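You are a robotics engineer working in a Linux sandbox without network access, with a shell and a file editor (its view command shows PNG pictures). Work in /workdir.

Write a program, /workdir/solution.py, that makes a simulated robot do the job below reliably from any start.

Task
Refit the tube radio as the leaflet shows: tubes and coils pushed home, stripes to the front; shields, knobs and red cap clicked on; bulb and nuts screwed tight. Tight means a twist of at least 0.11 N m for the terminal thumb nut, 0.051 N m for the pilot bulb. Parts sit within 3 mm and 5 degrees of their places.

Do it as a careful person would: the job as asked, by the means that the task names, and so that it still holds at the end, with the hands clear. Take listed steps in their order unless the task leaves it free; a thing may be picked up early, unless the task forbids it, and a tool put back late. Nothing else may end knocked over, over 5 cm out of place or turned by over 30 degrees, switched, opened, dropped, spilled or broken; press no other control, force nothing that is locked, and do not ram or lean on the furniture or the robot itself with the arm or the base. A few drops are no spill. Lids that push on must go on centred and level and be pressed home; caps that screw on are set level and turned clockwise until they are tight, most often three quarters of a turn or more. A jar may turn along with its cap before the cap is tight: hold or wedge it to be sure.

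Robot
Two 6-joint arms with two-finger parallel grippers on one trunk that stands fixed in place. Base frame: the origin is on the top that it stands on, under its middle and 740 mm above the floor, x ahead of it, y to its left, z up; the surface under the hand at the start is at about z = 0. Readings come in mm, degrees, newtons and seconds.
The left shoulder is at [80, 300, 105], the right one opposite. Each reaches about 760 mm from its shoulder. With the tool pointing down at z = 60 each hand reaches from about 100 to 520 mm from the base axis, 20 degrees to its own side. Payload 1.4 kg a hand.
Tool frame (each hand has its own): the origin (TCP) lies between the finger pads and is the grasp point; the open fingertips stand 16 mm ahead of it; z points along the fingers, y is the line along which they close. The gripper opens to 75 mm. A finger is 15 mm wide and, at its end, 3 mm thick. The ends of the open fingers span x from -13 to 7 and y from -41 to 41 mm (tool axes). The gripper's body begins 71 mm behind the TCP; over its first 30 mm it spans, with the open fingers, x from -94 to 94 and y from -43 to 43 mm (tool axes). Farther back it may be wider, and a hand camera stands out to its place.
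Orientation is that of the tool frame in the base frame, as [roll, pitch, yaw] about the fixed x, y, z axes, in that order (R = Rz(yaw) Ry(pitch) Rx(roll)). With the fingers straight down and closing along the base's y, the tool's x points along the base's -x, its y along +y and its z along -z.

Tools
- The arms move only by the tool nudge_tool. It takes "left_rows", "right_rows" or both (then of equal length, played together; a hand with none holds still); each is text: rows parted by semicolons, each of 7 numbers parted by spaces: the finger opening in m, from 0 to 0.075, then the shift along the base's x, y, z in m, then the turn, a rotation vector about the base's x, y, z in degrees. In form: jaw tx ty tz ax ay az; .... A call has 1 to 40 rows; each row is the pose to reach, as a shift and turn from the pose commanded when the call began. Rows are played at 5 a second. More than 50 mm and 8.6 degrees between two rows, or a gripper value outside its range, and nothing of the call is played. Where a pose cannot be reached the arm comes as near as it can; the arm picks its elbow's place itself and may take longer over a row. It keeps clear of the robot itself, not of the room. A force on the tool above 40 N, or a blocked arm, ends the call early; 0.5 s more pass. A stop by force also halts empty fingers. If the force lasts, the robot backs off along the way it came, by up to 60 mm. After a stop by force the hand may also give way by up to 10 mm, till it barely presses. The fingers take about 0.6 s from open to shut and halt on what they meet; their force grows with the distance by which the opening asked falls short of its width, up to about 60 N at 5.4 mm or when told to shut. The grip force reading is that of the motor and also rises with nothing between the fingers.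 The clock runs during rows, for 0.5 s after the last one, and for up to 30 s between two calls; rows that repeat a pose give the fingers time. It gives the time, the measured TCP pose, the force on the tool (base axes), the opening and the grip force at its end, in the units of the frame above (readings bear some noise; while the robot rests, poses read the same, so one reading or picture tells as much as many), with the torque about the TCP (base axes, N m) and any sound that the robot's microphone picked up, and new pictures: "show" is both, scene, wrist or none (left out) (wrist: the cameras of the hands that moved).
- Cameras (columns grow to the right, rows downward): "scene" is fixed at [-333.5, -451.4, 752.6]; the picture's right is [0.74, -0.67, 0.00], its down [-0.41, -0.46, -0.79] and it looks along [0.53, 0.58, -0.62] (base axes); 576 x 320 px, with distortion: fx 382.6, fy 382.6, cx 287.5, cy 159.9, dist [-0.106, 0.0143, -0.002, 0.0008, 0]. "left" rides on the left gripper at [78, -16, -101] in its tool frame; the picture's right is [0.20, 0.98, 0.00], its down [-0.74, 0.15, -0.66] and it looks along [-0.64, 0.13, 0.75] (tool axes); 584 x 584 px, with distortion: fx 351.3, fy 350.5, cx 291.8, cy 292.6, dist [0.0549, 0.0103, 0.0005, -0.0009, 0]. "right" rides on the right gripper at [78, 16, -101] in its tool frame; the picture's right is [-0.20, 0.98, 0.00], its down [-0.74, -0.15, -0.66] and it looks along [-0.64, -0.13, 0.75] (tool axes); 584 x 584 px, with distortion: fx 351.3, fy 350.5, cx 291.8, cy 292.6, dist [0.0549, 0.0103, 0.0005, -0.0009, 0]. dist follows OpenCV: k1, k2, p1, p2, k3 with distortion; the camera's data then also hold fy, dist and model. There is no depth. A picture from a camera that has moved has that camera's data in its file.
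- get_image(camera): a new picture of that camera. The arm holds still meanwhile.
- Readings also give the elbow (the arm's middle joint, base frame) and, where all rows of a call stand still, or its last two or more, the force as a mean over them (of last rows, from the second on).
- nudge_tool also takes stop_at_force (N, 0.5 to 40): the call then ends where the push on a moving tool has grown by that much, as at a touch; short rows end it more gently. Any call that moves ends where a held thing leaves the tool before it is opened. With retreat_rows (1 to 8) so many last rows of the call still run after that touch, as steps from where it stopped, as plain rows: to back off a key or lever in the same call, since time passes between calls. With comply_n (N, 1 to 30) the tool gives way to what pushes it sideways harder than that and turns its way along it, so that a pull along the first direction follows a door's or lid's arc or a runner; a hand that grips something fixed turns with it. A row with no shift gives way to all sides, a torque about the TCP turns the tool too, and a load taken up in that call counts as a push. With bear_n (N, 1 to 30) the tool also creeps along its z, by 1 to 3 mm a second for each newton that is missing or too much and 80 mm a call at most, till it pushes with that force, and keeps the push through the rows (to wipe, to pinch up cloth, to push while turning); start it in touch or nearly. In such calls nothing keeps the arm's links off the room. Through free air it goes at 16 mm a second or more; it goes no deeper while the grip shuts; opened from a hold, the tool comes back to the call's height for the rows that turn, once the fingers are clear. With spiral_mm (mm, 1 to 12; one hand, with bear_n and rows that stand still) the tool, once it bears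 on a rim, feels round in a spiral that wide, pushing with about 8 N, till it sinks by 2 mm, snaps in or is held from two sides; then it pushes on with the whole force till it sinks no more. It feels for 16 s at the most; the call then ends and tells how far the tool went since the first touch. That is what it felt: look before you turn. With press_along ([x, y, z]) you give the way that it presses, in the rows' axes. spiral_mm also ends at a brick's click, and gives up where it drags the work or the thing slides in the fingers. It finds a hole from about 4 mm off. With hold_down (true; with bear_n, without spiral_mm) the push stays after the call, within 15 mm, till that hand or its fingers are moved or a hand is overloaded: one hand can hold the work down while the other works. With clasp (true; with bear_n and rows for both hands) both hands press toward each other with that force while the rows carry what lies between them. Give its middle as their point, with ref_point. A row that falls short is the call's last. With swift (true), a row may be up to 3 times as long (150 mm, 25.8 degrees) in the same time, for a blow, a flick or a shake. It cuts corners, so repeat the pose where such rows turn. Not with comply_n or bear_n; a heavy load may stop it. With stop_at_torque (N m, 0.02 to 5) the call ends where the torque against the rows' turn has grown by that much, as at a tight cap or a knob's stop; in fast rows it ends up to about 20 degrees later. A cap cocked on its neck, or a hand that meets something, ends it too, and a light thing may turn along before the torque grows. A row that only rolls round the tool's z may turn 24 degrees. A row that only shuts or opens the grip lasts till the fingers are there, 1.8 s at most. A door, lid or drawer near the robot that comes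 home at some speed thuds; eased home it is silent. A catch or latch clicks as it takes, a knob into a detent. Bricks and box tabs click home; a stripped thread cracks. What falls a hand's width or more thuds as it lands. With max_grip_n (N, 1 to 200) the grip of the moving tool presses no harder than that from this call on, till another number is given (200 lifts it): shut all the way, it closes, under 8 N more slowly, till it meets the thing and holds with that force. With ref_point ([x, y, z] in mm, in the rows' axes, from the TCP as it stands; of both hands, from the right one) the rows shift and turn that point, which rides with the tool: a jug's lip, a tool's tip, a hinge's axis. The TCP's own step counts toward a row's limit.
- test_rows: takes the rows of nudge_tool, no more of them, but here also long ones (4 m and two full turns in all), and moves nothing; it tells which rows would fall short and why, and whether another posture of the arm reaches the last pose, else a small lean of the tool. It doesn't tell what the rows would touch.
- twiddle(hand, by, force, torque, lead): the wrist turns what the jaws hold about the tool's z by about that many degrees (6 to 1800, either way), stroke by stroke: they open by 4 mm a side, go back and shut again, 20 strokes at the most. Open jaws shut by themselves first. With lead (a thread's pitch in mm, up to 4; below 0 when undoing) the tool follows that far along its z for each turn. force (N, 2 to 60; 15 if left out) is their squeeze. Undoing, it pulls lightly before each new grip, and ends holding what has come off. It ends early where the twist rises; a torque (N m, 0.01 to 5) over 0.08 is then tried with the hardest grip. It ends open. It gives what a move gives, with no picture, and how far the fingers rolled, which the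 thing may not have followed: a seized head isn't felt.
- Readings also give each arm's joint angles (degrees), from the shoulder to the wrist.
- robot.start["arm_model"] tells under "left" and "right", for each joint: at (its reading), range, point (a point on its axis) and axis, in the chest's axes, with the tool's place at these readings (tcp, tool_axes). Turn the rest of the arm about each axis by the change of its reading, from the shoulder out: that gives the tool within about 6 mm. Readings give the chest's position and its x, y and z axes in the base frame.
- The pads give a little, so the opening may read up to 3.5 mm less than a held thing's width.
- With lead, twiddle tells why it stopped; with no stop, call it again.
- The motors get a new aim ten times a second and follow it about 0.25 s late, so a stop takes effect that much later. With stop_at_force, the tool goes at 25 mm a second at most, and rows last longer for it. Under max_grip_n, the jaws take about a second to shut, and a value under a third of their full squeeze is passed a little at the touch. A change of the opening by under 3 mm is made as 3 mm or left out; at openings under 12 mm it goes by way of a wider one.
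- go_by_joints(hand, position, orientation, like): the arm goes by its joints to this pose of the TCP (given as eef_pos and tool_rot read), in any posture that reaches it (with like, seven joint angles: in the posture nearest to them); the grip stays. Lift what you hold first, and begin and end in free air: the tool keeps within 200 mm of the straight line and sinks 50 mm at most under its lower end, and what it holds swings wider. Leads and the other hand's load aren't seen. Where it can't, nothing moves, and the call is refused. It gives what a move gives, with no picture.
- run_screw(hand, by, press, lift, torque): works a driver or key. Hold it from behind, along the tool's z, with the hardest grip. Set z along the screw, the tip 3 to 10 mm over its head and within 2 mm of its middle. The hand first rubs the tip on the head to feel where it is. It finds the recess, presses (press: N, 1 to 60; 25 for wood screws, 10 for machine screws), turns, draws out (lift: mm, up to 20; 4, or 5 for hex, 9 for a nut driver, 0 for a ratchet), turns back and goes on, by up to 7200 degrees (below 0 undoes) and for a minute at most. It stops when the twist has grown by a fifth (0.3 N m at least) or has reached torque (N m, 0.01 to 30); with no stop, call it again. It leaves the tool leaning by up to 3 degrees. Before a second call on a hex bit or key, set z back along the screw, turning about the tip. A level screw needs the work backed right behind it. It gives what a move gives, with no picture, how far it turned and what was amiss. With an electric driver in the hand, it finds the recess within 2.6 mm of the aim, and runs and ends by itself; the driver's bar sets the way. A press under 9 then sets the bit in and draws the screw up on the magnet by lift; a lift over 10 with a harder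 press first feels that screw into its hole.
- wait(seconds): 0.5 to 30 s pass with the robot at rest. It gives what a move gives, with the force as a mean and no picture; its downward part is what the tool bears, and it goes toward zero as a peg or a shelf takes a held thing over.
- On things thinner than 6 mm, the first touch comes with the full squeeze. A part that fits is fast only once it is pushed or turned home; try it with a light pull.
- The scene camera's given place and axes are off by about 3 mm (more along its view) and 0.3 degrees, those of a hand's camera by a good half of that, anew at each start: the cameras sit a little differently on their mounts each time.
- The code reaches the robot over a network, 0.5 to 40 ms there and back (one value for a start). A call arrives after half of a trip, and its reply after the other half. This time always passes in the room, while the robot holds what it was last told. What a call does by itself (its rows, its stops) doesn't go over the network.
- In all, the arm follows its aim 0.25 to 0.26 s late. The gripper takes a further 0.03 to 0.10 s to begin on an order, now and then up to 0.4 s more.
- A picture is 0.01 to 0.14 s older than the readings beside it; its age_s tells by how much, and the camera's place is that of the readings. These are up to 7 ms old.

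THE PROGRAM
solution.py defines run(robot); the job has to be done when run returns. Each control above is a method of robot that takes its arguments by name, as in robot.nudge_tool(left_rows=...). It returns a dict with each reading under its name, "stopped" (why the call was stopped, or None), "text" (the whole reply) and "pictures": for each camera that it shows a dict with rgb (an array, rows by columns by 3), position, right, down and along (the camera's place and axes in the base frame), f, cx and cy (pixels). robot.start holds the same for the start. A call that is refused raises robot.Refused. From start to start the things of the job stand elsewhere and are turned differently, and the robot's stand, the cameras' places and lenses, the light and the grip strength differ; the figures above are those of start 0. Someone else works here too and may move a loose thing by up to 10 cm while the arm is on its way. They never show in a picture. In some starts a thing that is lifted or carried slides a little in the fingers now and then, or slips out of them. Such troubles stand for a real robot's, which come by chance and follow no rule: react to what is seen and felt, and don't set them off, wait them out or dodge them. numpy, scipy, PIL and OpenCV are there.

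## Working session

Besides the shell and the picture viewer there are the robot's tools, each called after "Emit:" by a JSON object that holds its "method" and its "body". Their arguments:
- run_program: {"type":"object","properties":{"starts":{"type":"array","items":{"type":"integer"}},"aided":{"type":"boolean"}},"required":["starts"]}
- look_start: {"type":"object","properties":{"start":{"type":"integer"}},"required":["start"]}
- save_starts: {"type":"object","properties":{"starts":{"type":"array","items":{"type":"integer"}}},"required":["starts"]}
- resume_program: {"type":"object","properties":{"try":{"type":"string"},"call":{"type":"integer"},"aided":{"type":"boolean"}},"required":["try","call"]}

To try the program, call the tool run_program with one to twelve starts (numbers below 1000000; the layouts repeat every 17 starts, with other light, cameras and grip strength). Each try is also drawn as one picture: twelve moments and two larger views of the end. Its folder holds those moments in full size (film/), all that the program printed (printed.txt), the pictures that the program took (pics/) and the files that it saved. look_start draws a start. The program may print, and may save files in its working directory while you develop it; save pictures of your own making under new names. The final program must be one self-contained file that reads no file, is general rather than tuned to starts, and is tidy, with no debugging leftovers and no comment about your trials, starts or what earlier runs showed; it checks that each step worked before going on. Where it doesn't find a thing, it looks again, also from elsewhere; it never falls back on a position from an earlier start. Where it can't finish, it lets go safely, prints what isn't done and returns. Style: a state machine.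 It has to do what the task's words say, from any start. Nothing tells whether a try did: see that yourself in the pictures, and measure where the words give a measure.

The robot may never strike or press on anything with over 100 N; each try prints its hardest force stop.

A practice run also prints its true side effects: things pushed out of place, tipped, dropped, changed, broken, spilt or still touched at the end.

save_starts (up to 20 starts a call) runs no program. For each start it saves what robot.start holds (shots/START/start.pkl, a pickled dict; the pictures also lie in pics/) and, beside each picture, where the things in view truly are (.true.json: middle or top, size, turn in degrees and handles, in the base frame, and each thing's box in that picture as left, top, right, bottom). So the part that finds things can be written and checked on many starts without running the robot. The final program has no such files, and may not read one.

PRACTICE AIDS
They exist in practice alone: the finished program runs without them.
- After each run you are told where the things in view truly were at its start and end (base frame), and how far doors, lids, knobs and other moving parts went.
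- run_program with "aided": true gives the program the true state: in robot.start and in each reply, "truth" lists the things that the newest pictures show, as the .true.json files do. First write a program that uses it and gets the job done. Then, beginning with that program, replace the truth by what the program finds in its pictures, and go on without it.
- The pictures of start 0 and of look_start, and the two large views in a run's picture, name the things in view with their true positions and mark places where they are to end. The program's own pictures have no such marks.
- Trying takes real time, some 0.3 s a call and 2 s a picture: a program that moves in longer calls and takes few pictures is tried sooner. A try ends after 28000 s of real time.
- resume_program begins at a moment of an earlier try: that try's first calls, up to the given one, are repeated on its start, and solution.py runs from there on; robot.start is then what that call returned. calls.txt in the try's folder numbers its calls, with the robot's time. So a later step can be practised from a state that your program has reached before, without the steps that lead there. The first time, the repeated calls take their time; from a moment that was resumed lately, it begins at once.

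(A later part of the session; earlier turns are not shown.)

```bash
cd /workdir; cat src/35_room.py src/65_bench.py
```

```text
# --------------------------------------------------------------------------------- obstacles

ROOMY = 25.0  # a clearance beyond which nothing is gained


class Block:
    """A box between two corners of a frame, its upright edges rounded."""

    def __init__(self, frame, low, high, rounding=0.0):
        self.frame = frame @ pose(np.add(low, high) / 2)
        self.half, self.rounding = np.subtract(high, low) / 2, rounding
        self.span = np.abs(self.frame[:3, :3]) @ self.half

    def distance(self, points):
        def corner(a, b):
            return np.hypot(np.maximum(a, 0), np.maximum(b, 0)) + np.minimum(np.maximum(a, b), 0)
        local = np.abs((points - self.frame[:3, 3]) @ self.frame[:3, :3]) - self.half
        x, y, z = np.moveaxis(local, -1, 0)
        return corner(corner(x + self.rounding, y + self.rounding) - self.rounding, z)


def column(frame, radius, low, high):
    return Block(frame, (-radius, -radius, low), (radius, radius, high), radius)


def clearance(spheres, blocks, enough=ROOMY):
    """The least gap to the blocks for each set of spheres (..., spheres, x y z radius)."""
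    flat = spheres.reshape(-1, 4)
    gaps = np.full(len(flat), enough)
    low, high = (flat[:, :3].T - flat[:, 3] - enough).copy(), (flat[:, :3].T + flat[:, 3] + enough).copy()
    lowest, highest = low.min(1, initial=np.inf), high.max(1, initial=-np.inf)
    for block in blocks:
        first, last = block.frame[:3, 3] - block.span, block.frame[:3, 3] + block.span
        if (lowest < last).all() and (highest > first).all():
            near = np.flatnonzero(((low < last[:, None]) & (high > first[:, None])).all(0))
            gaps[near] = np.minimum(gaps[near], block.distance(flat[near, :3]) - flat[near, 3])
    return gaps.reshape(spheres.shape[:-1]).min(-1)


def gaps_at(points, blocks, enough=ROOMY):
    return clearance(np.insert(points, 3, 0, -1)[..., None, :], blocks, enough)


def moved_spheres(frames, spheres):
    spheres = np.asarray(spheres, float)
    centres = spheres[:, :3] @ np.swapaxes(frames[..., :3, :3], -1, -2) + frames[..., None, :3, 3]
    return np.concatenate([centres, np.broadcast_to(spheres[:, 3:], centres.shape[:-1] + (1,))], -1)


def finger_section(depth):
    """Back edge, front edge and thickness of a finger at some z of the tool."""
    return np.interp(depth, [-52, -38, -22, 15.5], [-92, -60, -40, -7]), 7.0, 6.9 - depth / 4


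@lru_cache(None)
def hand_spheres(hand, jaw):
    spheres = []
    for depth in (13.8, 9, 3, -4, -13, -24, -37, -53):
        back, front, thick = finger_section(depth)
        count = 2 + int((front - back - thick) / max(14, 1.1 * thick))
        spheres += [(x, side * (jaw + thick) / 2, depth, thick / 2) for side in (-1, 1)
                    for x in np.linspace(back + thick / 2, front - thick / 2 + 0.5, count)]
    spheres += [(x, y, -80, 17) for x in (-82, -56, -30, -4) for y in (-30, 0, 30)]
    spheres += [(-44, 0, z, 35) for z in (-110, -145, -180)] + [(-82, 0, -104, 19)]
    camera = np.array([83, -17.5 if hand == 'left' else 17.5, -107, 18])
    spheres += [camera, *np.linspace((-15, 0, -122, 13), camera * [1, 1, 1, 0.6], 5)[1:4]]
    return np.array(spheres, float)


LINK_SPHERES = {1: [(0, 0, z, 38) for z in (120, 170, 215, 264)],
                2: [(x, 0, 58, 38) for x in (55, 105, 155, 200, 245)],
                3: [(48, 0, -28, 36), (68, 0, -74, 38)]}


def stand_blocks(frame):
    """The mast of the fixed camera and the feet of the arms."""
    blocks = [column(frame, 51, 0, 52), Block(frame, (-36, -36, 0), (36, 36, 80)),
              column(frame, 28, 0, 115), column(frame @ pose((0, 0, 90), rot(1, -21)), 26, 0, 600)]
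    for foot in frame @ pose([shoulder * (1, 1, 0) for shoulder in SHOULDER.values()]):
        blocks += [column(foot, 56, 0, 140), Block(foot, (-42, -106, 0), (42, 106, 18))]
    return blocks


@lru_cache(None)
def keep_out(hand):
    """Roughly where the robot will not take a hand, going by its own readings."""
    blocks = [column(pose(), 60, 0, 92), column(pose((0, 0, 90), rot(1, -21)), 38, 0, 600)]
    for name, shoulder in SHOULDER.items():
        foot, more = pose(shoulder * (1, 1, 0)), 20 * (name != hand)
        half = np.array([39, 116, 59]) + more
        blocks += [column(foot, 54 + more, 0, 105 + 2 * more), Block(foot, -half, half)]
    return blocks


def chassis_blocks(frame):
    blocks = [Block(frame, (-107, -180, -PLATE_HEIGHT), (103, 180, 0)),
              Block(frame, (38, -163, 0), (94, -87, 57))]
    for kind, place in STEPS:
        if kind.post:
            blocks.append(column(frame @ pose((*place, 0)), kind.post, 0, kind.entry))
    return blocks


def unknown_blocks(chassis):
    """The room to keep out of before the things on the table are known."""
    return [Block(pose(), (-200, -1100, 0), (900, 1100, 100)), Block(pose(), (480, -1100, 0), (900, 1100, 180)),
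            Block(chassis, (-600, 190, 0), (600, 1400, 75)), Block(chassis, (-600, -1400, 0), (600, -190, 75))]
# --------------------------------------------------------------------------------- the bench

class Bench:
    """What is known about the things on the table, and the moves that serve to find it out."""

    def __init__(self, robot):
        self.arms = [Arm(robot, hand) for hand in SHOULDER]
        self.chassis, self.stand = None, pose()
        self.fixtures, self.holders, self.clutter, self.walls, self.unexplored = [], [], [], [], []
        self.parts, self.phantoms, self.views = [], [], []
        self.strays = set()  # kinds that may have fallen on the chassis

    def other(self, arm):
        return self.arms[arm is self.arms[0]]

    def blocks(self, arm=None, *without):
        """All that stands about; for an arm that moves, also the other arm and the unknown."""
        blocks = stand_blocks(self.stand) + self.fixtures + self.holders + self.clutter + self.walls
        if arm:
            blocks += self.other(arm).blocks() + self.unexplored
        return blocks + [part.block() for part in self.parts if part not in without]

    def loose(self, kind=None):
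        return [part for part in self.parts if not part.step and kind in (None, part.kind)]

    def missing(self):
        return Counter(kind for kind, _ in STEPS) - Counter(part.kind for part in self.parts)

    # Moving and looking.

    def in_the_open(self, arm, joints):
        return np.all(arm.room(joints, self.blocks(arm), arm.width) > (18, 14, 45), -1)

    def park(self, arm):
        if np.abs(arm.joints - arm.parked).max() > 5:
            arm.travel(arm.parked, self.blocks(arm))

    def go(self, arm, joints, *without):
        """Move one arm through the air, with the other out of its way."""
        self.park(self.other(arm))
        arm.travel(np.asarray(joints, float), self.blocks(arm, *without))

    def look_at(self, target, direction=UP, distances=(170, 210, 260, 330), part=None):
        """One more picture of a place, from near this direction and unlike the last one."""
        options = []
        for arm in self.arms:
            joints, eyes = arm.outlooks(target, distances)
            joints, eyes = only((joints, eyes), self.in_the_open(arm, joints))
            rays = unit(eyes - target)
            solid = [block for block in self.blocks(arm, part) if block not in self.unexplored]
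            costs = (angle_between(rays, unit(direction)) + length(eyes - target) / 5
                     + np.abs(joints - arm.joints).max(1) / 8)
            for point in target + ring(12, 0, np.arange(0, 360, 90)):
                costs += 25 * ~in_sight(point, eyes, solid)
            for view in self.views[-1:] if part else ():
                costs += 2 * np.maximum(35 - angle_between(rays, unit(view.eye - target)), 0)
            options += [(costs[i], arm, joints[i]) for i in np.argsort(costs)[:20:8]]
        for _, arm, joints in sorted(options, key=lambda option: option[0]):
            try:
                self.go(arm, joints)
            except Trouble as trouble:
                print(f'Looking from elsewhere, as {trouble}.')
                continue
            self.views.append(arm.look())
            return self.views[-1]
        return None

    # The survey.

    def find_radio(self):
        for arm in self.arms:
            arm.travel(arm.joints - (0, 14, 4, 0, 0, 0), self.blocks(arm))
            self.park(arm)
        for posture in ((-22, 9, -7), (-30, 6, -7), (-26, 14, -20)):
            for arm in self.arms:
                for swing in (25, -17, -60):
                    self.go(arm, (arm.side * swing, *posture, 0, 0))
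                    self.views.append(arm.look())
                arm.gains = white_balance([view.rgb for view in self.views[-3:]])
                for view in self.views[-3:]:
                    view.classify(arm.gains)
            self.chassis = find_chassis(self.views)
            if self.chassis is not None:
                leaflet = self.chassis @ pose((130, 0, -PLATE_HEIGHT), rot(1, 25))
                self.fixtures = [*chassis_blocks(self.chassis), Block(leaflet, (0, -340, 0), (100, 340, 300))]
                self.unexplored = unknown_blocks(self.chassis)
                self.measure_table(-130)
                return
        raise Trouble('the radio is not to be seen')

    def measure_table(self, margin):
        """Keep the arms over the table, and park them as far outward as it allows."""
        for view in self.views:
            view.place()
        self.walls = table_walls(self.views, margin)
        for arm in self.arms:
            postures = np.array([arm.raised([arm.side * swing, 0, 0, 0, 0, 0]) for swing in range(0, 61, 5)])
            arm.parked = postures[max(0, np.sum(arm.room(postures, self.walls, 75)[:, 0] > 18) - 1)]

    def calibrate(self, arm, wanted=12):
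        """Look at the plate from the postures that tell most about the arm."""
        outlooks = [arm.outlooks(placed(self.chassis, (10, y, 0)), (200, 270)) for y in (-70, 0, 70)]
        joints, eyes = joined(outlooks)
        joints = np.random.default_rng(0).permutation(joints[eyes[:, 2] > 190])[:2000]
        joints = joints[self.in_the_open(arm, joints)][:300]
        for _ in range(2 * wanted):
            if len(arm.model.sightings) >= wanted or not len(joints):
                break
            gain = np.linalg.slogdet(arm.model.doubt(joints))[1]
            if not arm.model.sightings:
                gain = -(arm.model.tool(joints) @ arm.model.mount())[:, 2, 2] * 5
            best = joints[np.argmax(gain - np.abs(joints - arm.joints).max(1) / 150)]
            joints = joints[length(joints - best) > 25]
            with suppress(NoWay):
                self.go(arm, best)
                self.views.append(arm.look())
                learn_from_plate(self.views[-1], self.chassis, self.fixtures[1:])
        if len(arm.model.sightings) < 4:
            raise Trouble(f'the {arm.hand} camera cannot make out the plate')

    def explore(self):
        """Look over all the table within reach, and find what stands and lies on it."""
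        self.unexplored = unknown_blocks(self.chassis)
        self.parts = [part for part in self.parts if part.step]
        for arm in self.arms[::-1]:
            for radius, swings in ((470, (-45, -17, 12, 40, 68)), (230, (90, 45, 0, -45, -85))):
                for target in SHOULDER[arm.hand] * (1, 1, 0) + ring(radius, 55, np.multiply(swings, arm.side)):
                    if gaps_at(target, self.walls) > -100:
                        self.look_at(target, UP, (240, 290))
        self.measure_table(25)
        shift = np.mean([arm.model.values[:3] for arm in self.arms], 0) * (0.6, 1, 0)
        self.stand = find_mast(self.views, pose(shift), self.fixtures)
        self.holders = find_holders(self.views, self.walls)
        for holder in self.holders:
            for side in (-1, 1):
                self.look_at(holder.frame[:3, 3] + 25 * UP, np.array([-1, 0.6 * side, 1]))
        filled = [Block(holder.frame, -holder.half, holder.half + 100 * UP) for holder in self.holders]
        self.clutter += find_clutter(self.views, self.walls, self.blocks() + filled)
        self.take_stock()
        self.unexplored = []

    # The parts.

    def take_stock(self, place=(0, 0), radius=np.inf, hunches=()):
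        """Bring the list of parts in line with what the pictures show round a place."""
        blocks, known = self.blocks(None, *self.loose()), list(hunches)
        for part in self.loose():
            views = best_views(self.views, part.middle, part.kind.radius, self.blocks(None, part))
            near = length(part.middle[:2] - place[:2]) < radius
            if not (near and views) or likeness(part.kind, part.frame[None], views)[0] > 0.1:
                known.append(part)
        self.parts = [part for part in self.parts if part.step]
        grid = table_grid(self.walls, 4, place, radius)
        mirroring = self.missing().keys() & {SHIELD}
        for kinds, height in ((self.missing(), 7), (mirroring, 30), (mirroring, SHIELD.height)):
            known += sightings(kinds, self.views, covered_spots(self.views, grid, self.holders, height), blocks)
        plate = np.where(self.fixtures[0].distance(grid + UP)[..., None] < 0, grid + PLATE_HEIGHT * UP, np.nan)
        known += [part for part in sightings(self.strays & set(self.missing()), self.views, plate, blocks)
                  if part.sureness > 0.33]
        for surplus, least in ((False, 0.27), (True, 0.38)):
            for part in sorted(known, key=lambda part: -part.sureness):
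                rivals = self.parts + [other for other in self.phantoms if part.sureness < other.sureness + 0.1]
                if part.sureness > least and (surplus or self.missing()[part.kind]):
                    if not any(part.overlaps(other) for other in rivals):
                        self.parts.append(part)

    def seek(self, kinds, places, looks):
        """Look wherever the table has not been seen bare, near these places first."""
        for holder in self.holders:
            if any(self.missing()[kind] and kind.pins for kind in set(kinds) - self.strays):
                self.look_at(holder.frame[:3, 3] + 25 * UP, np.array([-0.5, 0, 1]), (260, 330))
                self.take_stock(holder.frame[:3, 3], 130)
        grid, tried = table_grid(self.walls, 6), []
        reach = np.min([length((grid - shoulder)[..., :2]) for shoulder in SHOULDER.values()], 0)
        away = np.min([length((grid - place)[..., :2]) for place in places], 0)
        while len(tried) < looks and any(self.missing()[kind] for kind in kinds):
            bare = colour_share(self.views, grid + 5 * UP, bits('table')) > 0.4
            depth = ndimage.distance_transform_edt(np.pad(
                ~bare & (reach < 680) & (gaps_at(grid + 9 * UP, self.blocks() + tried) > 3), 1))[1:-1, 1:-1] * 6
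            if not depth.any():
                break
            wide = depth >= min(depth.max(), 10)
            spot = grid[wide][np.argmax((3 * np.minimum(depth, 60) - away)[wide])]
            tried.append(column(pose(spot), 45, 0, 20))
            if self.look_at(spot + 10 * UP, UP, (240, 290, 360)):
                self.take_stock(spot, 170)
        return not any(self.missing()[kind] for kind in kinds)

    def inspect(self, part, trusted):
        """What close pictures show in place of a loose part; None if it is not of its kind."""
        kind, self.views = part.kind, []
        side = -part.frame[:3, 2 if part.lying else 0]
        target = part.middle if part.lying or not kind.stripe else placed(part.frame, 18 * UP)
        for direction in (side + 0.7 * UP, side + 3 * UP, 0.9 * UP - side)[:2 + (kind is SHIELD and part.lying)]:
            self.look_at(target, direction, part=part)
        self.parts.remove(part)
        before, hunches = list(self.parts), list(refined(part, self.views, self.blocks()))
        self.take_stock(part.middle, 20 + kind.radius, hunches)
        if trusted and not any(part.overlaps(other) for other in self.parts):
            self.parts.append(max(hunches, key=lambda hunch: hunch.sureness, default=part))
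        found = [new for new in self.loose(kind) if new not in before]
        return min(found, key=lambda new: length(new.middle - part.middle), default=None)

    def seek_stripe(self, part):
        """Look round a part till its stripe shows, as far as the arms can."""
        for looks_left in (2, 1, 0):
            part.frame, part.stripe_seen = find_stripe(part.kind, part.frame, self.views, self.blocks(None, part))
            if part.stripe_seen or not looks_left:
                return
            self.look_at(placed(part.frame, 10 * UP), 0.6 * UP - part.frame[:3, 0], part=part)

    def as_seen(self, view, frame):
        """Where a frame on the chassis is to the arm that took this picture."""
        plate = match_plate(view, self.chassis, self.blocks())
        return view.camera @ inverse(plate.frame) @ frame if plate.share > 0.5 else frame

    def gauge(self, part, home, view):
        """How far a part stands out of its place; None if the picture does not show it there."""
        home = self.as_seen(view, home)
        blocks = [block for block in self.blocks() if length((block.frame - home)[:2, 3]) > 8]
        matches = [match_part(part.kind, shifted(home, height * UP), [view], on_table(0.4, 0, 2, 0.5), (5, 3, 2), blocks)
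                   for height in np.arange(0, part.kind.gap, 3)]
        best = max(matches, key=lambda match: match.share)
        shows = best.share > 0.3 and likeness(part.kind, best.frame[None], [view])[0] > 0.12
        return best.frame[2, 3] - home[2, 3] if shows else None
```

```bash
cd /workdir; cat src/90_job.py; cat dev/c2.py dev/c3.py dev/off.py
```

```text
# ------------------------------------------------------------------------- the state machine

State = Enum('State', 'SURVEY CHOOSE SEARCH INSPECT PLAN PICK SET_DOWN INSERT FASTEN CHECK '
                      'RECOVER FINISH DONE')


class Job:
    """Each state is a method that gives the next state; a Trouble leads to RECOVER."""
    MOST_TROUBLES, MOST_MOVES = 10, 24  # for one step

    def __init__(self, robot):
        self.robot, self.bench = robot, Bench(robot)
        self.done, self.troubles, self.moves = [], Counter(), Counter()
        self.shunned, self.lost_at = [], []
        self.step = self.part = self.grip = None

    @property
    def kind(self):
        return self.step[0]

    @property
    def home(self):
        return self.bench.chassis @ pose((*self.step[1], self.kind.seat))

    def run(self):
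        state = State.SURVEY
        while state is not State.DONE:
            try:
                state = getattr(self, state.name.lower())()
            except (Trouble, self.robot.Refused) as trouble:
                print(f'{state.name}: {trouble}.')
                self.troubles[self.step] += 1
                state = State.RECOVER if self.troubles[self.step] <= self.MOST_TROUBLES else State.FINISH

    def survey(self):
        bench = self.bench
        if bench.chassis is None:
            bench.find_radio()
        for arm in bench.arms:
            bench.calibrate(arm)
        bench.measure_table(25)
        bench.fixtures[-1] = find_leaflet(bench.views, bench.chassis) or bench.fixtures[-1]
        bench.explore()
        bench.seek(list(bench.missing()), [bench.chassis[:3, 3]], 16)
        return State.CHOOSE

    def choose(self):
        """The next step of the leaflet; where the order is free, awkward parts come last."""
        def candidates(step):
            wanted = sum(other[0] is step[0] for other in STEPS if other not in self.done)
            return [part for part in self.bench.parts if part.step is step] or self.bench.loose(step[0])[:wanted]

        groups = [[step for step in group if step not in self.done] for group in LEAFLET]
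        if not any(groups):
            return State.FINISH
        self.step = min(next(filter(None, groups)),
                        key=lambda step: (self.troubles[step] // 2, any(part.lying for part in candidates(step))))
        parts = candidates(self.step)
        if not parts:
            return State.SEARCH
        self.part = parts[self.troubles[self.step] // 2 % len(parts)]
        return State.PLAN if self.part.step else State.INSPECT

    def lose(self, place):
        """Strike the part off the list and look round its last place."""
        print(f'The {self.kind.name} is not where it was.')
        self.bench.parts = [part for part in self.bench.parts if part is not self.part]
        self.lost_at.append(place * (1, 1, 0))
        self.bench.views = []
        for side in (-1, 1):
            self.bench.look_at(self.lost_at[-1] + 20 * UP, np.array([0, 0.3 * side, 1]), (280, 330))
        self.bench.take_stock(place, 170)
        return State.SEARCH

    def search(self):
        bench, places = self.bench, self.lost_at or [self.bench.chassis[:3, 3]]
        if not bench.seek([self.kind], places, 12):
            bench.views, bench.phantoms = [], []
            bench.explore()
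            if not bench.seek([self.kind], places, 20):
                self.troubles[self.step] += 4
                raise Trouble(f'the {self.kind.name} is not to be found')
        return State.CHOOSE

    def inspect(self):
        """A part that close looks deny twice is passed over; if no other turns up, it is tried."""
        self.moves[self.step] += 1
        if self.moves[self.step] > self.MOST_MOVES:
            return State.FINISH
        losses = sum(length((place - self.part.middle)[:2]) < 15 for place in self.lost_at)
        part = self.bench.inspect(self.part, trusted=losses == 2)
        if part is None:
            self.bench.phantoms += [self.part] * bool(losses)
            return self.lose(self.part.middle)
        self.part = part
        if self.kind.stripe:
            self.bench.seek_stripe(part)
        return State.PLAN

    def plan(self):
        self.moves[self.step] += 1
        if self.moves[self.step] > self.MOST_MOVES:
            return State.FINISH
        regrip = REGRIP + max(0, self.moves[self.step] - 6)
        move = Planner(self.bench, self.part, self.home, self.shunned, regrip).next_move()
        if move is None:
            raise Trouble(f'no hand gets at the {self.kind.name}')
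        self.grip = Grip(self.bench, self.part, move)
        return State.PICK

    def pick(self):
        grip, part = self.grip, self.part
        if not grip.approach():
            return State.PLAN
        grip.take()
        if not part.step:
            grip.lift()
            return State.INSERT if grip.move.to_socket else State.SET_DOWN
        grip.target = shifted(grip.target, (self.home - grip.target)[2, 3] * UP)
        if part.fastenings and not part.fast and grip.height > 0.6 * self.kind.gap:
            grip.insert(self.home)
        return State.FASTEN

    def set_down(self):
        self.grip.carry(self.grip.move.goal)
        self.grip.set_down()
        self.grip.release()
        self.grip = None
        return State.INSPECT

    def insert(self):
        grip, move = self.grip, self.grip.move
        grip.carry(move.goal, self.kind.rise)
        grip.insert(move.goal)
        self.part.step = self.step
        if self.kind.pins or grip.clicked or fastening_costs(grip.arm, self.kind, move.goal, move.hold) <= REGRIP:
            return State.FASTEN
        grip.ease()
        grip.release()
        return State.CHECK

    def fasten(self):
        if self.kind.twist:
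            self.grip.ease()
        self.part.fast |= self.grip.screw() if self.kind.twist else self.grip.press()
        self.part.fastenings += 1
        self.grip.release()
        return State.CHECK

    def check(self):
        """A part is done when it is fast and the pictures do not show it standing out, or when,
        after the hardest push, they show it all the way down."""
        bench, part, heights = self.bench, self.part, []
        bench.views, self.grip = [self.grip.arm.look()], None
        for side in (0, -1, 1):
            view = bench.look_at(part.middle, np.array([-1, side, 1.2]), part=part) if side else bench.views[0]
            heights += [height for height in [view and bench.gauge(part, self.home, view)] if height is not None]
            if heights and (part.fast and min(heights) < 2.5 or not part.fastenings):
                break
        pushes = 0 if self.kind.twist else min(part.fastenings, 3)
        pressed_home = pushes and heights and np.median(heights) < 0.4 + 0.6 * pushes
        if pressed_home or part.fast and (len(heights) < 2 or min(heights) < 2.5):
            part.frame = self.home
            self.done.append(self.step)
            self.shunned, self.lost_at, bench.phantoms = [], [], []
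            return State.CHOOSE
        if not heights:
            bench.strays.add(self.kind)
            return self.lose(part.middle)
        part.frame = shifted(self.home, np.median(heights) * UP)
        return State.PLAN

    def let_go(self):
        """Put a carried part back, open the hand and take it clear."""
        grip = self.grip
        if grip.holding and len(grip.arm.load) and not self.part.step:
            grip.rise(self.kind.rise * grip.move.to_socket)
            grip.carry(grip.origin)
            grip.set_down()
        grip.release()

    def recover(self):
        grip = self.grip
        if grip is None:
            return State.CHOOSE if self.step else State.SURVEY
        grip.setbacks += 1
        dropped, place = len(grip.arm.load) and (grip.setbacks > 2 or not grip.holding), grip.frame[:3, 3]
        if dropped:
            self.bench.strays.add(self.kind)
        else:
            self.shunned.append(grip.over(0))
        if grip.clicked and grip.move.to_socket and not (dropped or self.kind.twist):
            self.part.step, self.part.fast = self.step, True
        if grip.setbacks > 2:
            grip.abandon()
        self.let_go()
        if self.part.step:
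            return State.CHECK
        self.grip = None
        if grip.missed and self.part.sureness < 0.42 and self.troubles[self.step] > 1:
            self.bench.phantoms.append(self.part)
            return self.lose(self.part.middle)
        return self.lose(place) if dropped else State.CHOOSE

    def finish(self):
        failures = Trouble, self.robot.Refused
        if self.grip:
            with suppress(*failures):
                self.let_go()
            with suppress(*failures):
                self.grip.abandon()
        for arm in self.bench.arms:
            with suppress(*failures):
                self.bench.park(arm)
        left = [step[0].name for step in STEPS if step not in self.done]
        print('Not done: ' + ', '.join(left) + '.' if left else 'The radio is refitted.')
        return State.DONE


def run(robot):
    Job(robot).run()
from off import *
for run in runs(*sys.argv[1:]):
    N=first_n(run);C,T,W=world(run);b=bench_of(run,lambda i,d:i<=N);t=time.time();b.explore()
    print(run,round(time.time()-t),[((c.frame-C)[:2,3].round().tolist(),c.half[:2].round().tolist()) for c in b.clutter if c.frame[1,3]>C[1,3]-500],[k.name for k in b.missing()],names(b,T,W),flush=True)
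from off import *
for run in runs(*sys.argv[1:]):
    N=first_n(run);C,T,W=world(run);b=bench_of(run,lambda i,d:i<=N);b.take_stock=lambda:0;b.explore()
    print(run[-2:],[((c.frame-C)[:2,3].round().tolist(),c.half[:2].round().tolist()) for c in b.clutter],flush=True)
from t6 import *
import fake,sol
def bench_of(run,keep=None):
    n=int(run.split('start')[1]);b=Bench(fake.Fake(0));C,M,_=pickle.load(open(f'/workdir/runs/{run}/cal.pkl','rb'));b.chassis=C
    b.views=loadv(run,True,keep or (lambda i,d:d['tag'] in ('sweep','plate','survey')))
    for a in b.arms: a.model.values,a.model.covariance=M[a.hand]
    leaflet = C @ pose((178, 0, -PLATE_HEIGHT), rot(1, 20));b.fixtures=[*chassis_blocks(C),Block(leaflet, (0, -340, 0), (100, 340, 300))]
    b.look_at=lambda *a,**k:None;b.measure_table(25);b.fixtures[-1]=find_leaflet(b.views,C)
    return b
def names(b,T,W):
    def err(p): return min([(length(placed(F,p.kind.middle)-p.middle)+angle_between(F[:3,2],p.frame[:3,2])/3) for x in T if K.get(x['name']) is p.kind for F in tframes(x,W)])
    return ' '.join(''.join(w[:2] for w in p.kind.name.split())+f'{p.sureness*100:.0f}'+(f'!{err(p):.0f}{p.middle.round()}'.replace(' ','') if err(p)>9 else '') for p in b.parts if err(p)>9 or p.sureness<.5)
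def box(im,b,col,Y0,st=3.5):
    P=placed(b.frame,np.array([[1,1,-1],[1,-1,-1],[-1,-1,-1],[-1,1,-1]])*b.half);cv2.polylines(im,[np.int32(np.c_[(Y0-P[:,1])/st,(800-P[:,0])/st]*16)],True,col,1,cv2.LINE_AA,4)
if __name__=='__main__':
    ims=[]
    for run in [(RUNS+['021_start22'])[int(i)] if i.isdigit() else i for i in sys.argv[2:]]:
        C,T,W=world(run);b=bench_of(run);t=time.time();b.explore();print(run,round(time.time()-t),(b.stand-W)[:2,3],b.fixtures[-1].half[1],[k.name for k in b.missing()],names(b,T,W),flush=True)
        Y0=C[1,3]+740;m=mosaic(b.views,3.5,(-80,800),(Y0-1480,Y0))
        for x in b.blocks(None,*b.parts): box(m,x,(255,0,255) if x in b.clutter else (255,255,0),Y0)
        for p in b.parts: cv2.circle(m,(int((Y0-p.middle[1])/3.5),int((800-p.middle[0])/3.5)),7,(0,255,255),1)
        ims.append(m)
    mont(ims,3,name=sys.argv[1])
import re,glob
def first_n(run):
    L=open(f'/workdir/runs/{run}/log.txt').read();return int(re.findall(r"\((\d+), '",L[:L.index('stock')])[-1])
def runs(*ps): return [os.path.basename(x) for p in ps for x in sorted(glob.glob(f"/workdir/runs/{p.replace('_','_start')}"+'_*'*('_' not in p)))]
```

```bash
cd /workdir; cat src/30_things.py src/80_handling.py
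```

```text
# ------------------------------------------------------------------------------------- parts
# A part's frame has z along its axis, the origin in the foot of its body and the stripe at -x.
# On a mirroring face, marked 'any', edges count whatever colour they show.
# The chassis' frame has its origin in the middle of the top plate and its front at -x.

@dataclass(eq=False)
class Kind:
    name: str
    outline: tuple       # (radius, height, colours up to the next corner), from the foot up
    grips: tuple = ()    # (height on the part, how far that point is ahead of the TCP)
    seat: float = 0.0    # height of its foot over the plate when it is home
    entry: float = 0.0   # ... when it first meets its socket
    clear: float = 0.0   # ... when it passes over all that it encloses
    stripe: tuple = ()   # (colour, top); it is 4 mm wide and begins at the foot
    pins: float = 0.0    # their length
    glass: tuple = ()    # (radius, height) of a clear envelope
    post: float = 0.0    # radius of what stands on the plate to take it
    twist: float = 0.0   # N m that count as tight
    crease: float = -1.0  # height of a blunt corner that shows as an edge
    side_grips: tuple = ()  # more heights at which it can be taken from the side
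    when_lying: 'Kind' = None  # its looks then, if they differ

    def __post_init__(self):
        self.corners = np.array([corner[:2] for corner in self.outline], float)
        self.colours = np.array([bits(corner[2]) for corner in self.outline[:-1]])
        self.sides = np.diff(self.corners, axis=0)
        self.normals = unit(self.sides)[:, ::-1] * (1, -1)
        self.hull = np.array([*self.corners, *self.glass, (10 * (self.pins > 0), -self.pins)])
        self.radius, self.height = self.hull.max(0)
        self.middle, self.length = UP * (self.height - self.pins) / 2, self.height + self.pins
        self.opening, self.rise = 2 * self.radius + 12, max(0, self.clear - 35)
        self.gap = self.entry - self.seat
        lying = min((self.resting(tilt) for tilt in np.arange(75, 105, 0.5)),
                    key=lambda frame: placed(frame, self.middle)[2] + 3 * abs(frame[2, 2]))
        self.rests = self.resting(0), lying, self.resting(180)
        at, side = (np.repeat(column, 9, 0) for column in self.spread(self.radius / 5 + self.height / 25))
        angle = np.arange(len(side)) * 41.7
        colours = self.colours[side] & ~bits('any')
        weights = at[:, 0] / np.sqrt((colours[:, None] == colours) @ at[:, 0])
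        self.skin = only((ring(*at.T, angle), ring(*self.normals[side].T, angle), colours, weights), colours > 0)

    def looks(self, frame):
        return self.when_lying if self.when_lying and abs(frame[2, 2]) < 0.5 else self

    def resting(self, tilt):
        """Its frame when it rests at this tilt with its middle over the origin."""
        frame = pose(axes=rot(1, tilt)) @ pose(-self.middle)
        return shifted(frame, -self.extent(frame)[0] * UP)

    def extent(self, frame):
        """The heights of its lowest and highest point."""
        heights = frame[2, 3] + self.hull[:, 1] * frame[2, 2]
        radii = self.hull[:, 0] * length(frame[2, :2])
        return np.min(heights - radii), np.max(heights + radii)

    def spheres(self):
        size = min(self.radius, self.height / 2)
        heights = np.linspace(size - self.pins, self.height - size, int(self.height / size) + 1)
        return np.array([(0, 0, height, self.radius + 1) for height in heights])

    def spread(self, spacing):
        """Points spread evenly along the outline, with the side that each lies on."""
        ends = np.r_[0, np.cumsum(length(self.sides))]
        at = np.interp(np.arange(spacing / 2, ends[-1], spacing), ends, np.arange(len(ends)))
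        side = at.astype(int)
        return self.corners[side] + self.sides[side] * (at % 1)[:, None], side

    def showing(self, points, eye):
        """Which points the part does not hide: their rays meet none of its cones."""
        points, rays = points[:, None], unit(eye - points)[:, None]
        across, up = self.normals[:, 0] ** 2, self.normals[:, 1]
        level = np.sum(self.normals * self.corners[:-1], 1) - up * points[..., 2]
        a = across * length(rays[..., :2]) ** 2 - (up * rays[..., 2]) ** 2 + 1e-12
        b = across * np.sum((points * rays)[..., :2], -1) + level * up * rays[..., 2]
        c = across * length(points[..., :2]) ** 2 - level ** 2
        steps = (np.multiply.outer((-1, 1), np.sqrt(np.maximum(b * b - a * c, 0))) - b) / a
        hits = points + steps[..., None] * rays
        hits = np.stack([length(hits[..., :2]), hits[..., 2]], -1) - self.corners[:-1]
        along = np.sum(hits * self.sides, -1) / length(self.sides) ** 2
        met = (np.abs(np.sum(hits * self.normals, -1)) < 0.01) & (np.abs(along - 0.5) < 0.5)
        return ~(met & (steps > 0.5)).any((0, 2))

    def contour(self, eye, spacing=1.5):
        """Its silhouette and the plain edges within it, as seen from the eye."""
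        at, side = self.spread(spacing)
        normal = self.normals[side]
        cosine = np.sum(normal * (at - (0, eye[2])), 1) / (normal[:, 0] * length(eye[:2]) + 1e-9)
        at, side, normal, cosine = only((at, side, normal, cosine), np.abs(cosine) < 0.9)
        contours = [(ring(*at.T, angle), ring(*self.sides[side].T, angle), ring(*normal.T, angle),
                     self.colours[side], np.full(len(side), bits('any')))
                    for angle in heading(eye) + np.outer((-1, 1), np.degrees(np.arccos(cosine)))]
        counts = (2 * np.pi * self.corners[1:-1, 0] / spacing).astype(int)
        above = np.repeat(np.arange(len(counts)), counts) + 1
        angle = np.concatenate([np.linspace(0, 360, count, endpoint=False) for count in counts])
        points, tangents = ring(*self.corners[above].T, angle), ring(1, 0, angle + 90)
        lower, upper = (ring(*self.normals[side].T, angle) for side in (above - 1, above))
        slants = [np.sum(normal * unit(eye - points), 1) for normal in (lower, upper)]
        first, second = self.colours[above - 1], self.colours[above]
        anything = np.full(len(above), bits('any'))
        contours.append(only((points, tangents, lower + upper, np.where(slants[0] > 0, first, second), anything),
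                             slants[0] * slants[1] < 0))
        plain = (first & second == 0) | (np.sum(lower * upper, 1) < 0.4) | (self.corners[above, 1] == self.crease)
        contours.append(only((points, tangents, ring(*self.sides[above].T, angle), first,
                              np.where(second, second, anything)), plain & (np.minimum(*slants) > 0.2)))
        contour = joined(contours)
        return only(contour, (contour[3] > 0) & self.showing(contour[0], eye))


def coil(colour, stripe):
    wound = colour + ' copper'
    outline = ((0, 0, colour), (15.6, 0, colour), (16, 15, wound), (16.4, 17, wound),
               (16.4, 45, colour), (16, 52, ''), (18, 52, colour), (18, 56, colour),
               (13, 56, colour), (13, 52, colour), (0, 52))
    with_pins = ((0, -14, ''), (8.5, -14, 'grey dark pale brown wood'), (8.5, 0, colour), *outline[1:])
    return Kind(colour + ' coil', outline, ((48, 0), (50, 8)), 0, 14, 14, (stripe, 13), 14,
                side_grips=(8, 28), when_lying=Kind('lying coil', with_pins))


def knob(name, colour, skirt, inlay):
    outline = ((0, 0, ''), (3.3, 0, colour), (skirt, 0, colour), (skirt, 2.5, colour),
               (skirt - 1, 3.5, colour), (skirt - 1.7, 18, colour), (skirt - 2.5, 19.4, colour + ' wood grey'),
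               (inlay, 19.4, 'brass'), (inlay - 0.5, 20, 'brass'), (0, 20.1))
    return Kind(name, outline, ((12, 9), (14, 11)), 3, 16, 16, post=5)


def tube(name, colour, stripe, base, mica, silver, glass, grip):
    """mica: the discs' radius and heights; silver: the corners of the mirrored top."""
    disc, low, high = mica
    outline = ((0, 0, colour), (base, 0, colour), (base, 23, ''), (4, 24, ''), (4, low, ''),
               (disc, low, ''), (disc / 2, low + 0.5, ''), (disc / 2, high - 0.5, ''),
               (disc, high, 'grey'), (0, high, ''), (0, silver[0][1], ''),
               *((*corner, 'grey') for corner in silver))
    return Kind(name, outline, ((grip, 0),), 0, 14, 14, (stripe, 21), 14, glass, side_grips=(14, grip - 14))


LIGHT = 'pale grey'
NUT = Kind('thumb nut', ((2.8, 0, 'brass'), (7, 0, 'brass'), (7, 4, 'brass'), (11, 4, 'brass'),
                         (10.8, 14, 'brass'), (2.8, 14, ''), (2.8, 0)),
           ((9, 10), (10, 12)), 6, 19, 19, post=7, twist=0.11)
BULB = Kind('pilot bulb', ((0, 0, 'brass'), (2.5, 0, 'brass'), (4.2, 2, 'brass'), (4.2, 10, 'brass'),
                           (5.8, 10, 'brass'), (6, 12, 'pale'), (7.5, 15, 'pale'),
                           (7.5, 24, 'pale'), (5.5, 28.5, 'pale'), (0, 30)),
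            ((20, 9), (21, 14)), 2, 12, 12, post=10.5, twist=0.051)
CAP = Kind('red cap', ((0, 12, ''), (11, 12, ''), (11, 0, ''), (13.5, 0, 'grey any'), (13.3, 12, 'red'),
                       (12.7, 29, 'red'), (10.5, 36, 'red'), (0, 39)),
           ((22, 6), (23, 11)), 0, 12, 33, crease=36, side_grips=(8,))
# The upright faces of a shield mirror what it rests on.
LYING_SHIELD = Kind('lying shield', ((0, 0, 'dark grey'), (19.7, 0, 'grey'), (19.5, 77, 'grey table'),
                                     (16.5, 82, 'table wood'), (6.8, 82, 'dark grey'), (0, 82)), crease=82)
SHIELD = Kind('tube shield', ((0, 0, 'dark grey'), (19.7, 0, 'any'), (19.5, 77, 'grey table any'),
                              (16.5, 82, 'grey pale brown'), (6.8, 82, 'dark table'), (0, 82)),
              ((62, 2), (64, 9), (42, 4)), 0, 7, 75, post=18, side_grips=(10, 26, 72),
              crease=82, when_lying=LYING_SHIELD)
SMALL_KNOB = knob('small knob', 'brown', 13.3, 6.3)
LARGE_KNOB = knob('large knob', 'dark', 19.3, 9.7)
RED_COIL, YELLOW_COIL, BLUE_COIL = coil('red', LIGHT), coil('yellow', 'dark'), coil('blue', LIGHT)
SLIM_TUBE = tube('slim tube', 'dark', LIGHT, 14, (10, 30, 57), ((11.5, 67), (7, 72.5), (0, 74)),
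                 ((13.5, 60),), 52)
POWER_TUBE = tube('power tube', 'brown', LIGHT, 16, (13.5, 36, 75), ((13, 89), (8, 96), (0, 97)),
                  ((20, 58), (18, 68), (12.5, 88)), 60)
RECTIFIER = tube('rectifier tube', LIGHT, 'red', 16, (15.5, 37, 78), ((12.5, 94.5), (6, 99.5), (0, 100)),
                 ((22, 62), (23, 74), (20, 87)), 74)
MAST_FOOT = Kind('foot of the mast', ((0, 0, ''), (50, 0, 'grey dark'), (50, 50, 'grey dark'), (0, 50)))

PLATE_HEIGHT, HOLDER_HEIGHT = 50.0, 20.0
# The leaflet's steps in their order, with each part's place on the plate.
LEAFLET = (((NUT, (-70, 152)), (NUT, (-70, 102))),
           ((BULB, (-70, -148)),),
           ((CAP, (-70, -148)),),
           ((LARGE_KNOB, (-70, -24)), (SMALL_KNOB, (-70, 42)), (SMALL_KNOB, (-70, -88))),
           ((BLUE_COIL, (-4, -140)), (YELLOW_COIL, (-4, 0)), (RED_COIL, (-4, 140))),
           ((SLIM_TUBE, (-4, -70)), (SLIM_TUBE, (-4, 70))),
           ((SHIELD, (-4, 70)), (SHIELD, (-4, -70))),
           ((RECTIFIER, (64, -25)),),
           ((POWER_TUBE, (64, 55)), (POWER_TUBE, (64, 130))))
STEPS = sum(LEAFLET, ())


@dataclass(eq=False)
class Part:
    kind: Kind
    frame: np.ndarray
    sureness: float
    stripe_seen: bool = False
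    step: tuple = None   # the step in whose place it sits, loosely or fitted
    fastenings: int = 0  # how often it was pressed or screwed there
    fast: bool = False   # whether it clicked or got tight

    @property
    def lying(self):
        return abs(self.frame[2, 2]) < 0.7

    @property
    def middle(self):
        return placed(self.frame, self.kind.middle)

    def block(self):
        return column(self.frame, self.kind.radius, -self.kind.pins, self.kind.height)

    def overlaps(self, other):
        return clearance(moved_spheres(self.frame, self.kind.spheres() * (1, 1, 1, 0.5)), [other.block()]) < 0
# ---------------------------------------------------------------------------------- handling

class Grip:
    """One part in one hand, from the approach to the release."""

    def __init__(self, bench, part, move):
        self.bench, self.part, self.kind = bench, part, part.kind
        self.move, self.arm = move, move.arm
        self.origin = self.target = part.frame
        self.anchor = self.hold = move.hold  # anchor: as it was taken, or last slipped or touched
        self.depth_doubt = 3.0               # how far it may be off along the camera's sight
        self.missed = False                  # whether the hand did not find it
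        self.setbacks = 0
        self.by_ends = abs(move.hold[2, 1]) > 0.9
        self.span = self.kind.length if self.by_ends else 2 * self.kind.radius
        self.arm.heard = ''

    @property
    def frame(self):
        """Where the held part is."""
        return self.arm.tool @ inverse(self.hold)

    @property
    def height(self):
        return self.frame[2, 3] - self.target[2, 3]

    @property
    def holding(self):
        return self.arm.jaw == 0 and self.arm.width > 0.8 * self.kind.radius

    @property
    def clicked(self):
        return 'snap' in self.arm.heard or 'click' in self.arm.heard

    def over(self, height):
        """The tool's pose with the part this high over its target."""
        return shifted(self.target, height * UP) @ self.hold

    def hover(self, rise=0.0):
        return hovering(self.over(0), self.kind.extent(self.target)[1] + rise)

    # Picking up.

    def refit(self, spread, reaches, stripe):
        """Correct the place of the part at rest by a picture from this hand; gives its sureness."""
        part, view = self.part, self.arm.look()
        blocks = self.bench.blocks(None, part)
        match = match_part(self.kind, part.frame, [view], spread, reaches, blocks)
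        part.frame = match.frame
        if stripe and self.kind.stripe and not part.step:
            self.bench.views.append(view)
            frame, shows = find_stripe(self.kind, part.frame, self.bench.views, blocks)
            if shows or not part.stripe_seen:
                part.frame, part.stripe_seen = frame, shows
        self.origin = self.target = part.frame
        return max(sureness(self.kind, part.frame, [view], blocks), 0.38 * match.share)

    def approach(self):
        """Hover over the part; False if it lies otherwise than planned."""
        arm, planned = self.arm, self.target
        arm.jaw = self.move.opening
        self.bench.go(arm, arm.model.joints(self.hover()))
        sure = self.refit(on_table(2.5, 2 * self.part.lying, 0.6), (12, 8, 4, 2), not self.by_ends)
        if sure < (0.1 if self.part.step else 0.17):
            self.missed = True
            raise Trouble(f'the {self.kind.name} does not show under the hand')
        change = twist_between(planned, self.target)
        return length(change[:3]) < 6 and length(change[3:]) < 10

    def take(self):
        arm = self.arm
        arm.trim = np.maximum(self.hover()[2, 3] - arm.tool[2, 3], 0) * UP
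        arm.settle(self.hover(-10), tries=1)
        if length(arm.settle(self.over(0))) > 3:
            raise Trouble(f'the fingers do not get round the {self.kind.name}')
        self.refit(on_table(1.5, 2 * self.part.lying, 0.5), (6, 3, 2), self.move.to_socket)
        self.close()

    def close(self):
        """Shut the fingers, which draws the part to their middle and squares it."""
        arm = self.arm
        pinch = pose(self.hold[2, 3] * UP)
        held = inverse(arm.tool) @ self.target @ pinch
        arm.set_jaw(0, max_grip_n=200)
        if not 0.6 * self.span < arm.width < self.span + 3:
            arm.set_jaw(self.move.opening)
            self.missed = True
            raise Trouble(f'the fingers missed the {self.kind.name}')
        square = np.cross(held[:3, 2], unit(held[:3, 2] * ((0, 1, 0) if self.by_ends else (1, 0, 1))))
        square = unit(square) * np.degrees(np.arcsin(length(square)))
        self.anchor = self.hold = pinch @ inverse(twisted(held, np.r_[0, -held[1, 3], 0, square]))
        if self.part.lying:
            self.origin = self.target = self.frame
        arm.heard = ''

    def lift(self):
        self.arm.load = moved_spheres(inverse(self.hold), self.kind.spheres())
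        self.arm.glide(self.over(15), 30)
        self.arm.glide(self.hover())
        self.measure(self.arm.look())

    def sight_axes(self, point):
        """The tool's axes, turned about its y till z runs from the camera to a point of the part."""
        x, _, z = placed(inverse(self.hold), point) - self.arm.model.mount()[:3, 3]
        return self.arm.tool[:3, :3] @ rot(1, np.degrees(np.arctan2(x, z)))

    def play_in_fingers(self, slide, swing):
        """The spread of a part that may slide and swing between the pads."""
        axes = self.sight_axes(self.kind.middle)
        shifts, turns = axes * (slide, 0.5, min(slide, self.depth_doubt)), axes * (0.6, swing, 0.6)
        lever = placed(self.frame, self.kind.middle) - self.arm.tool[:3, 3]
        return np.block([[shifts, np.radians(np.cross(turns.T, lever).T)], [np.zeros((3, 3)), turns]])

    def measure(self, view):
        """Find how the part sits in the fingers."""
        kind, tool = self.kind, self.arm.tool
        if not self.holding:
            raise Trouble(f'the {kind.name} has slipped out of the fingers')
        blocks = self.bench.blocks(None, self.part)
        frame = tool @ inverse(self.anchor)
        match = match_part(kind, frame, [view], self.play_in_fingers(0.7, 1.5), (6, 4, 2), blocks)
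        wide = self.play_in_fingers(4, 8)
        slipped = max((match_part(kind, frame, [view], wide, (10, 6, 3, 2), blocks, wide[:, ::2] @ slip)
                       for slip in itertools.product((-1.2, 0, 1.2), repeat=3)), key=lambda other: other.found)
        if slipped.found > 1.25 * match.found + 3 and slipped.share > match.share + 0.185:
            match, self.anchor = slipped, inverse(slipped.frame) @ tool
        frame = match.frame
        if kind.stripe and self.move.to_socket:
            turned_frame, shows = find_stripe(kind, frame, [view], blocks)
            if shows:
                self.anchor = inverse(turned_frame) @ frame @ self.anchor
                self.origin[:] = self.origin @ inverse(frame) @ turned_frame
                frame, self.part.stripe_seen = turned_frame, True
        self.hold, self.part.frame = inverse(frame) @ tool, frame
        self.arm.load = moved_spheres(inverse(self.hold), kind.spheres())
        return match

    # Carrying and setting down.

    def carry(self, target, rise=0.0):
        arm, kind = self.arm, self.kind
        cost = access_costs(arm, (target @ self.hold)[None], kind.extent(target)[1] + rise, self.span + 12,
                            self.bench.blocks(arm, self.part), 3)
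        if target is not self.origin and not np.isfinite(cost[0]):
            raise Trouble(f'the {kind.name} sits awkwardly in the fingers')
        self.target = target
        self.bench.go(arm, arm.model.joints(self.hover(rise)), self.part)

    def line_up(self, height, within=0.45):
        return self.arm.settle(self.over(height), placed(inverse(self.hold), -self.kind.pins * UP), within)

    def set_down(self):
        self.measure(self.arm.look())
        over_holder = gaps_at(self.target[:3, 3], self.bench.holders) < 3
        self.line_up(5 + self.kind.pins * over_holder, 0.8)
        self.arm.glide(self.over(-3), 15)

    def rise(self, rise=0.0):
        """Go straight up if the hand is down at its target."""
        tool, hover = self.arm.tool, self.hover(rise)
        if length((tool - hover)[:2, 3]) < 30 and tool[2, 3] < hover[2, 3] - 3:
            self.arm.glide(shifted(tool, (hover - tool)[2, 3] * UP))
            self.arm.hang_free()

    def release(self):
        arm = self.arm
        if self.holding:
            with suppress(Trouble):
                arm.glide(arm.tool)
            self.part.frame = self.target
        arm.set_jaw(self.move.opening if self.target is self.origin else self.span + 12)
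        arm.load = arm.load[:0]
        self.rise()

    def abandon(self):
        """Lower what is still in the hand till it rests on something, and let go."""
        if self.holding:
            lowest = self.kind.extent(self.frame)[0]
            self.arm.send(line(self.arm.aim, shifted(self.arm.aim, -lowest * UP), 40), stop_at_force=12)
            self.target = self.frame
            self.release()

    # Fitting.

    def sight(self, home):
        """Measure the part and the plate in one picture."""
        view = self.arm.look()
        self.measure(view)
        self.target = self.bench.as_seen(view, home)

    def feel(self, reach, force):
        """Stir the part's foot on its socket in a widening spiral."""
        offsets = ring(np.linspace(0, reach, 9 * reach + 10), 0, 40 * np.arange(9 * reach + 10))
        drags = 0.12 * offsets + 0.25 * force * offsets / np.maximum(length(offsets), 1.5)[:, None]
        tool, foot = self.over(self.height - 3), placed(self.frame, -self.kind.pins * UP)
        self.arm.play([self.arm.aim_for(shifted(tool, offset), drag - force * UP, foot)
                       for offset, drag in zip(offsets, drags)])

    def push(self, force):
        self.arm.glide(self.over(self.height), 20, -force * UP, self.frame[:3, 3])

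    def ease(self):
        """Take the load off, so that the arm reads true."""
        for force in (3, 1):
            self.push(force)

    def started(self, give=0.0):
        """Whether the part has sunk into its socket by more than the arm's give."""
        gap, aside = self.kind.gap, length((self.frame - self.target)[:2, 3])
        return self.clicked or self.height < gap - max(2.8, 0.28 * gap) - give and aside < 3.5 + give

    def touched(self, missed):
        """Correct the hold by the height at which the part stands on its socket. If it has missed
        the hole, it was most likely misjudged along the camera's sight."""
        ray = self.sight_axes((0, 0, 0))[:, 2]
        way = UP + 8 * missed * ray * ray[2]
        if length((self.frame - self.target)[:2, 3]) < 6:
            shift = way * np.clip(self.kind.gap - self.height, -5, 5) / (way[2] + 0.2)
            self.anchor = self.hold = inverse(shifted(self.frame, shift)) @ self.arm.tool
            self.depth_doubt = 0.4

    def insert(self, home):
        """Get the part started in its socket; a touch beside the hole shows how high the rim is."""
        kind, arm, gap = self.kind, self.arm, self.kind.gap
        self.sight(home)
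        if kind.stripe and not self.part.stripe_seen:
            raise Trouble(f'the stripe of the {kind.name} does not show')
        if self.height > kind.clear - kind.seat > gap:
            self.line_up(kind.clear - kind.seat + 5, 1)
        arm.heard, give = '', 0.05 + 1.2 * flex(arm.hand, self.over(gap), home[:3, 3])
        attempts = [(4, 0, 0), (0, 0, 0), (0, 2, 1), (0, 3, 3), (0, 2, 5), (4, 0, 0), (0, 4, 2), (0, 3, 6), (0, 6, 4)]
        for aside, reach, weight in attempts[kind is not BULB:]:
            arm.glide(self.over(gap + 12))
            self.sight(shifted(home, (aside, 0, 0)))
            self.line_up(gap + 3, 0.45 + aside / 5)
            arm.glide(self.over(gap - 4), 20)
            if reach:
                self.feel(reach, weight)
            for force in (5,) if aside else (5, 8, 11, 14):
                self.push(force)
                if self.started(0.5 + give * force):
                    return
            self.ease()
            if self.started(aside / 4):
                return
            if self.height > gap + 8:
                break
            self.touched(not aside)
        raise Trouble(f'the {kind.name} does not go into its place')

    def press(self):
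        """Push harder and harder till the part clicks; whether it did."""
        for force in range(8, 37, 4):
            self.push(force)
            if self.clicked:
                break
        self.ease()
        return self.clicked

    def furthest_turn(self, way):
        """How far the hand can turn about the part from where it is."""
        arm, turns = self.arm, way * np.arange(8, 241, 8)
        joints = arm.model.joints(self.target @ pose(axes=rot(2, turns)) @ self.hold)
        joints = joints[np.logical_and.accumulate(joint_room(joints) > 3)]
        if not len(joints):
            return 0
        free = arm.room(joints, self.bench.blocks(arm, self.part), self.kind.opening)[:, 0] > 3
        free &= ~arm.falls_short(forward(arm.hand, joints), self.kind.opening)
        return way * 8 * np.logical_and.accumulate(free).sum()

    def screw(self):
        """Turn the part clockwise, stroke by stroke; whether it got tight."""
        kind, arm, level, stops = self.kind, self.arm, self.height, 0
        height, depth = kind.grips[0]
        self.hold = pose((height + depth) * UP, rot(2, heading(-self.hold[:3, 0])) @ FINGERS_DOWN)
        least, most = self.furthest_turn(-1), self.furthest_turn(1)

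        def turn():
            middle = (least + most) / 2
            return middle + wrapped(heading((self.frame @ inverse(self.target))[:3, 0]) - middle)

        def tools(turns):
            return shifted(self.target, level * UP) @ pose(axes=rot(2, turns)) @ self.hold

        def stroke_to(end, step, force):
            turns = np.linspace(turn(), end, int(abs(end - turn()) / step) + 2)[1:]
            return [arm.aim_for(tool, -force * UP) for tool in tools(turns)]

        for _ in range(6 + 4000 // max(most - least, 60)):
            arm.set_jaw(kind.opening)
            arm.play(stroke_to(most, 18, 0), swift=True)
            arm.settle(tools(most), within=0.9, tries=3)
            seen = match_part(kind, shifted(self.target, level * UP), [arm.look()], on_table(0.3, 0, 2), (8, 4, 2))
            level = np.clip(seen.frame[2, 3] - self.target[2, 3], -0.5, kind.gap)
            arm.set_jaw(0, max_grip_n=round(4000 * kind.twist / kind.radius))
            if not self.holding:
                raise Trouble(f'the {kind.name} is no longer between the fingers')
            reason = arm.send(stroke_to(least, 4 if stops else 7, 3), stop_at_torque=1.5 * kind.twist)
            stops = stops + 1 if 'torque' in reason and most - turn() < 35 else 0
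            if stops == 2:
                return True
        return False
```

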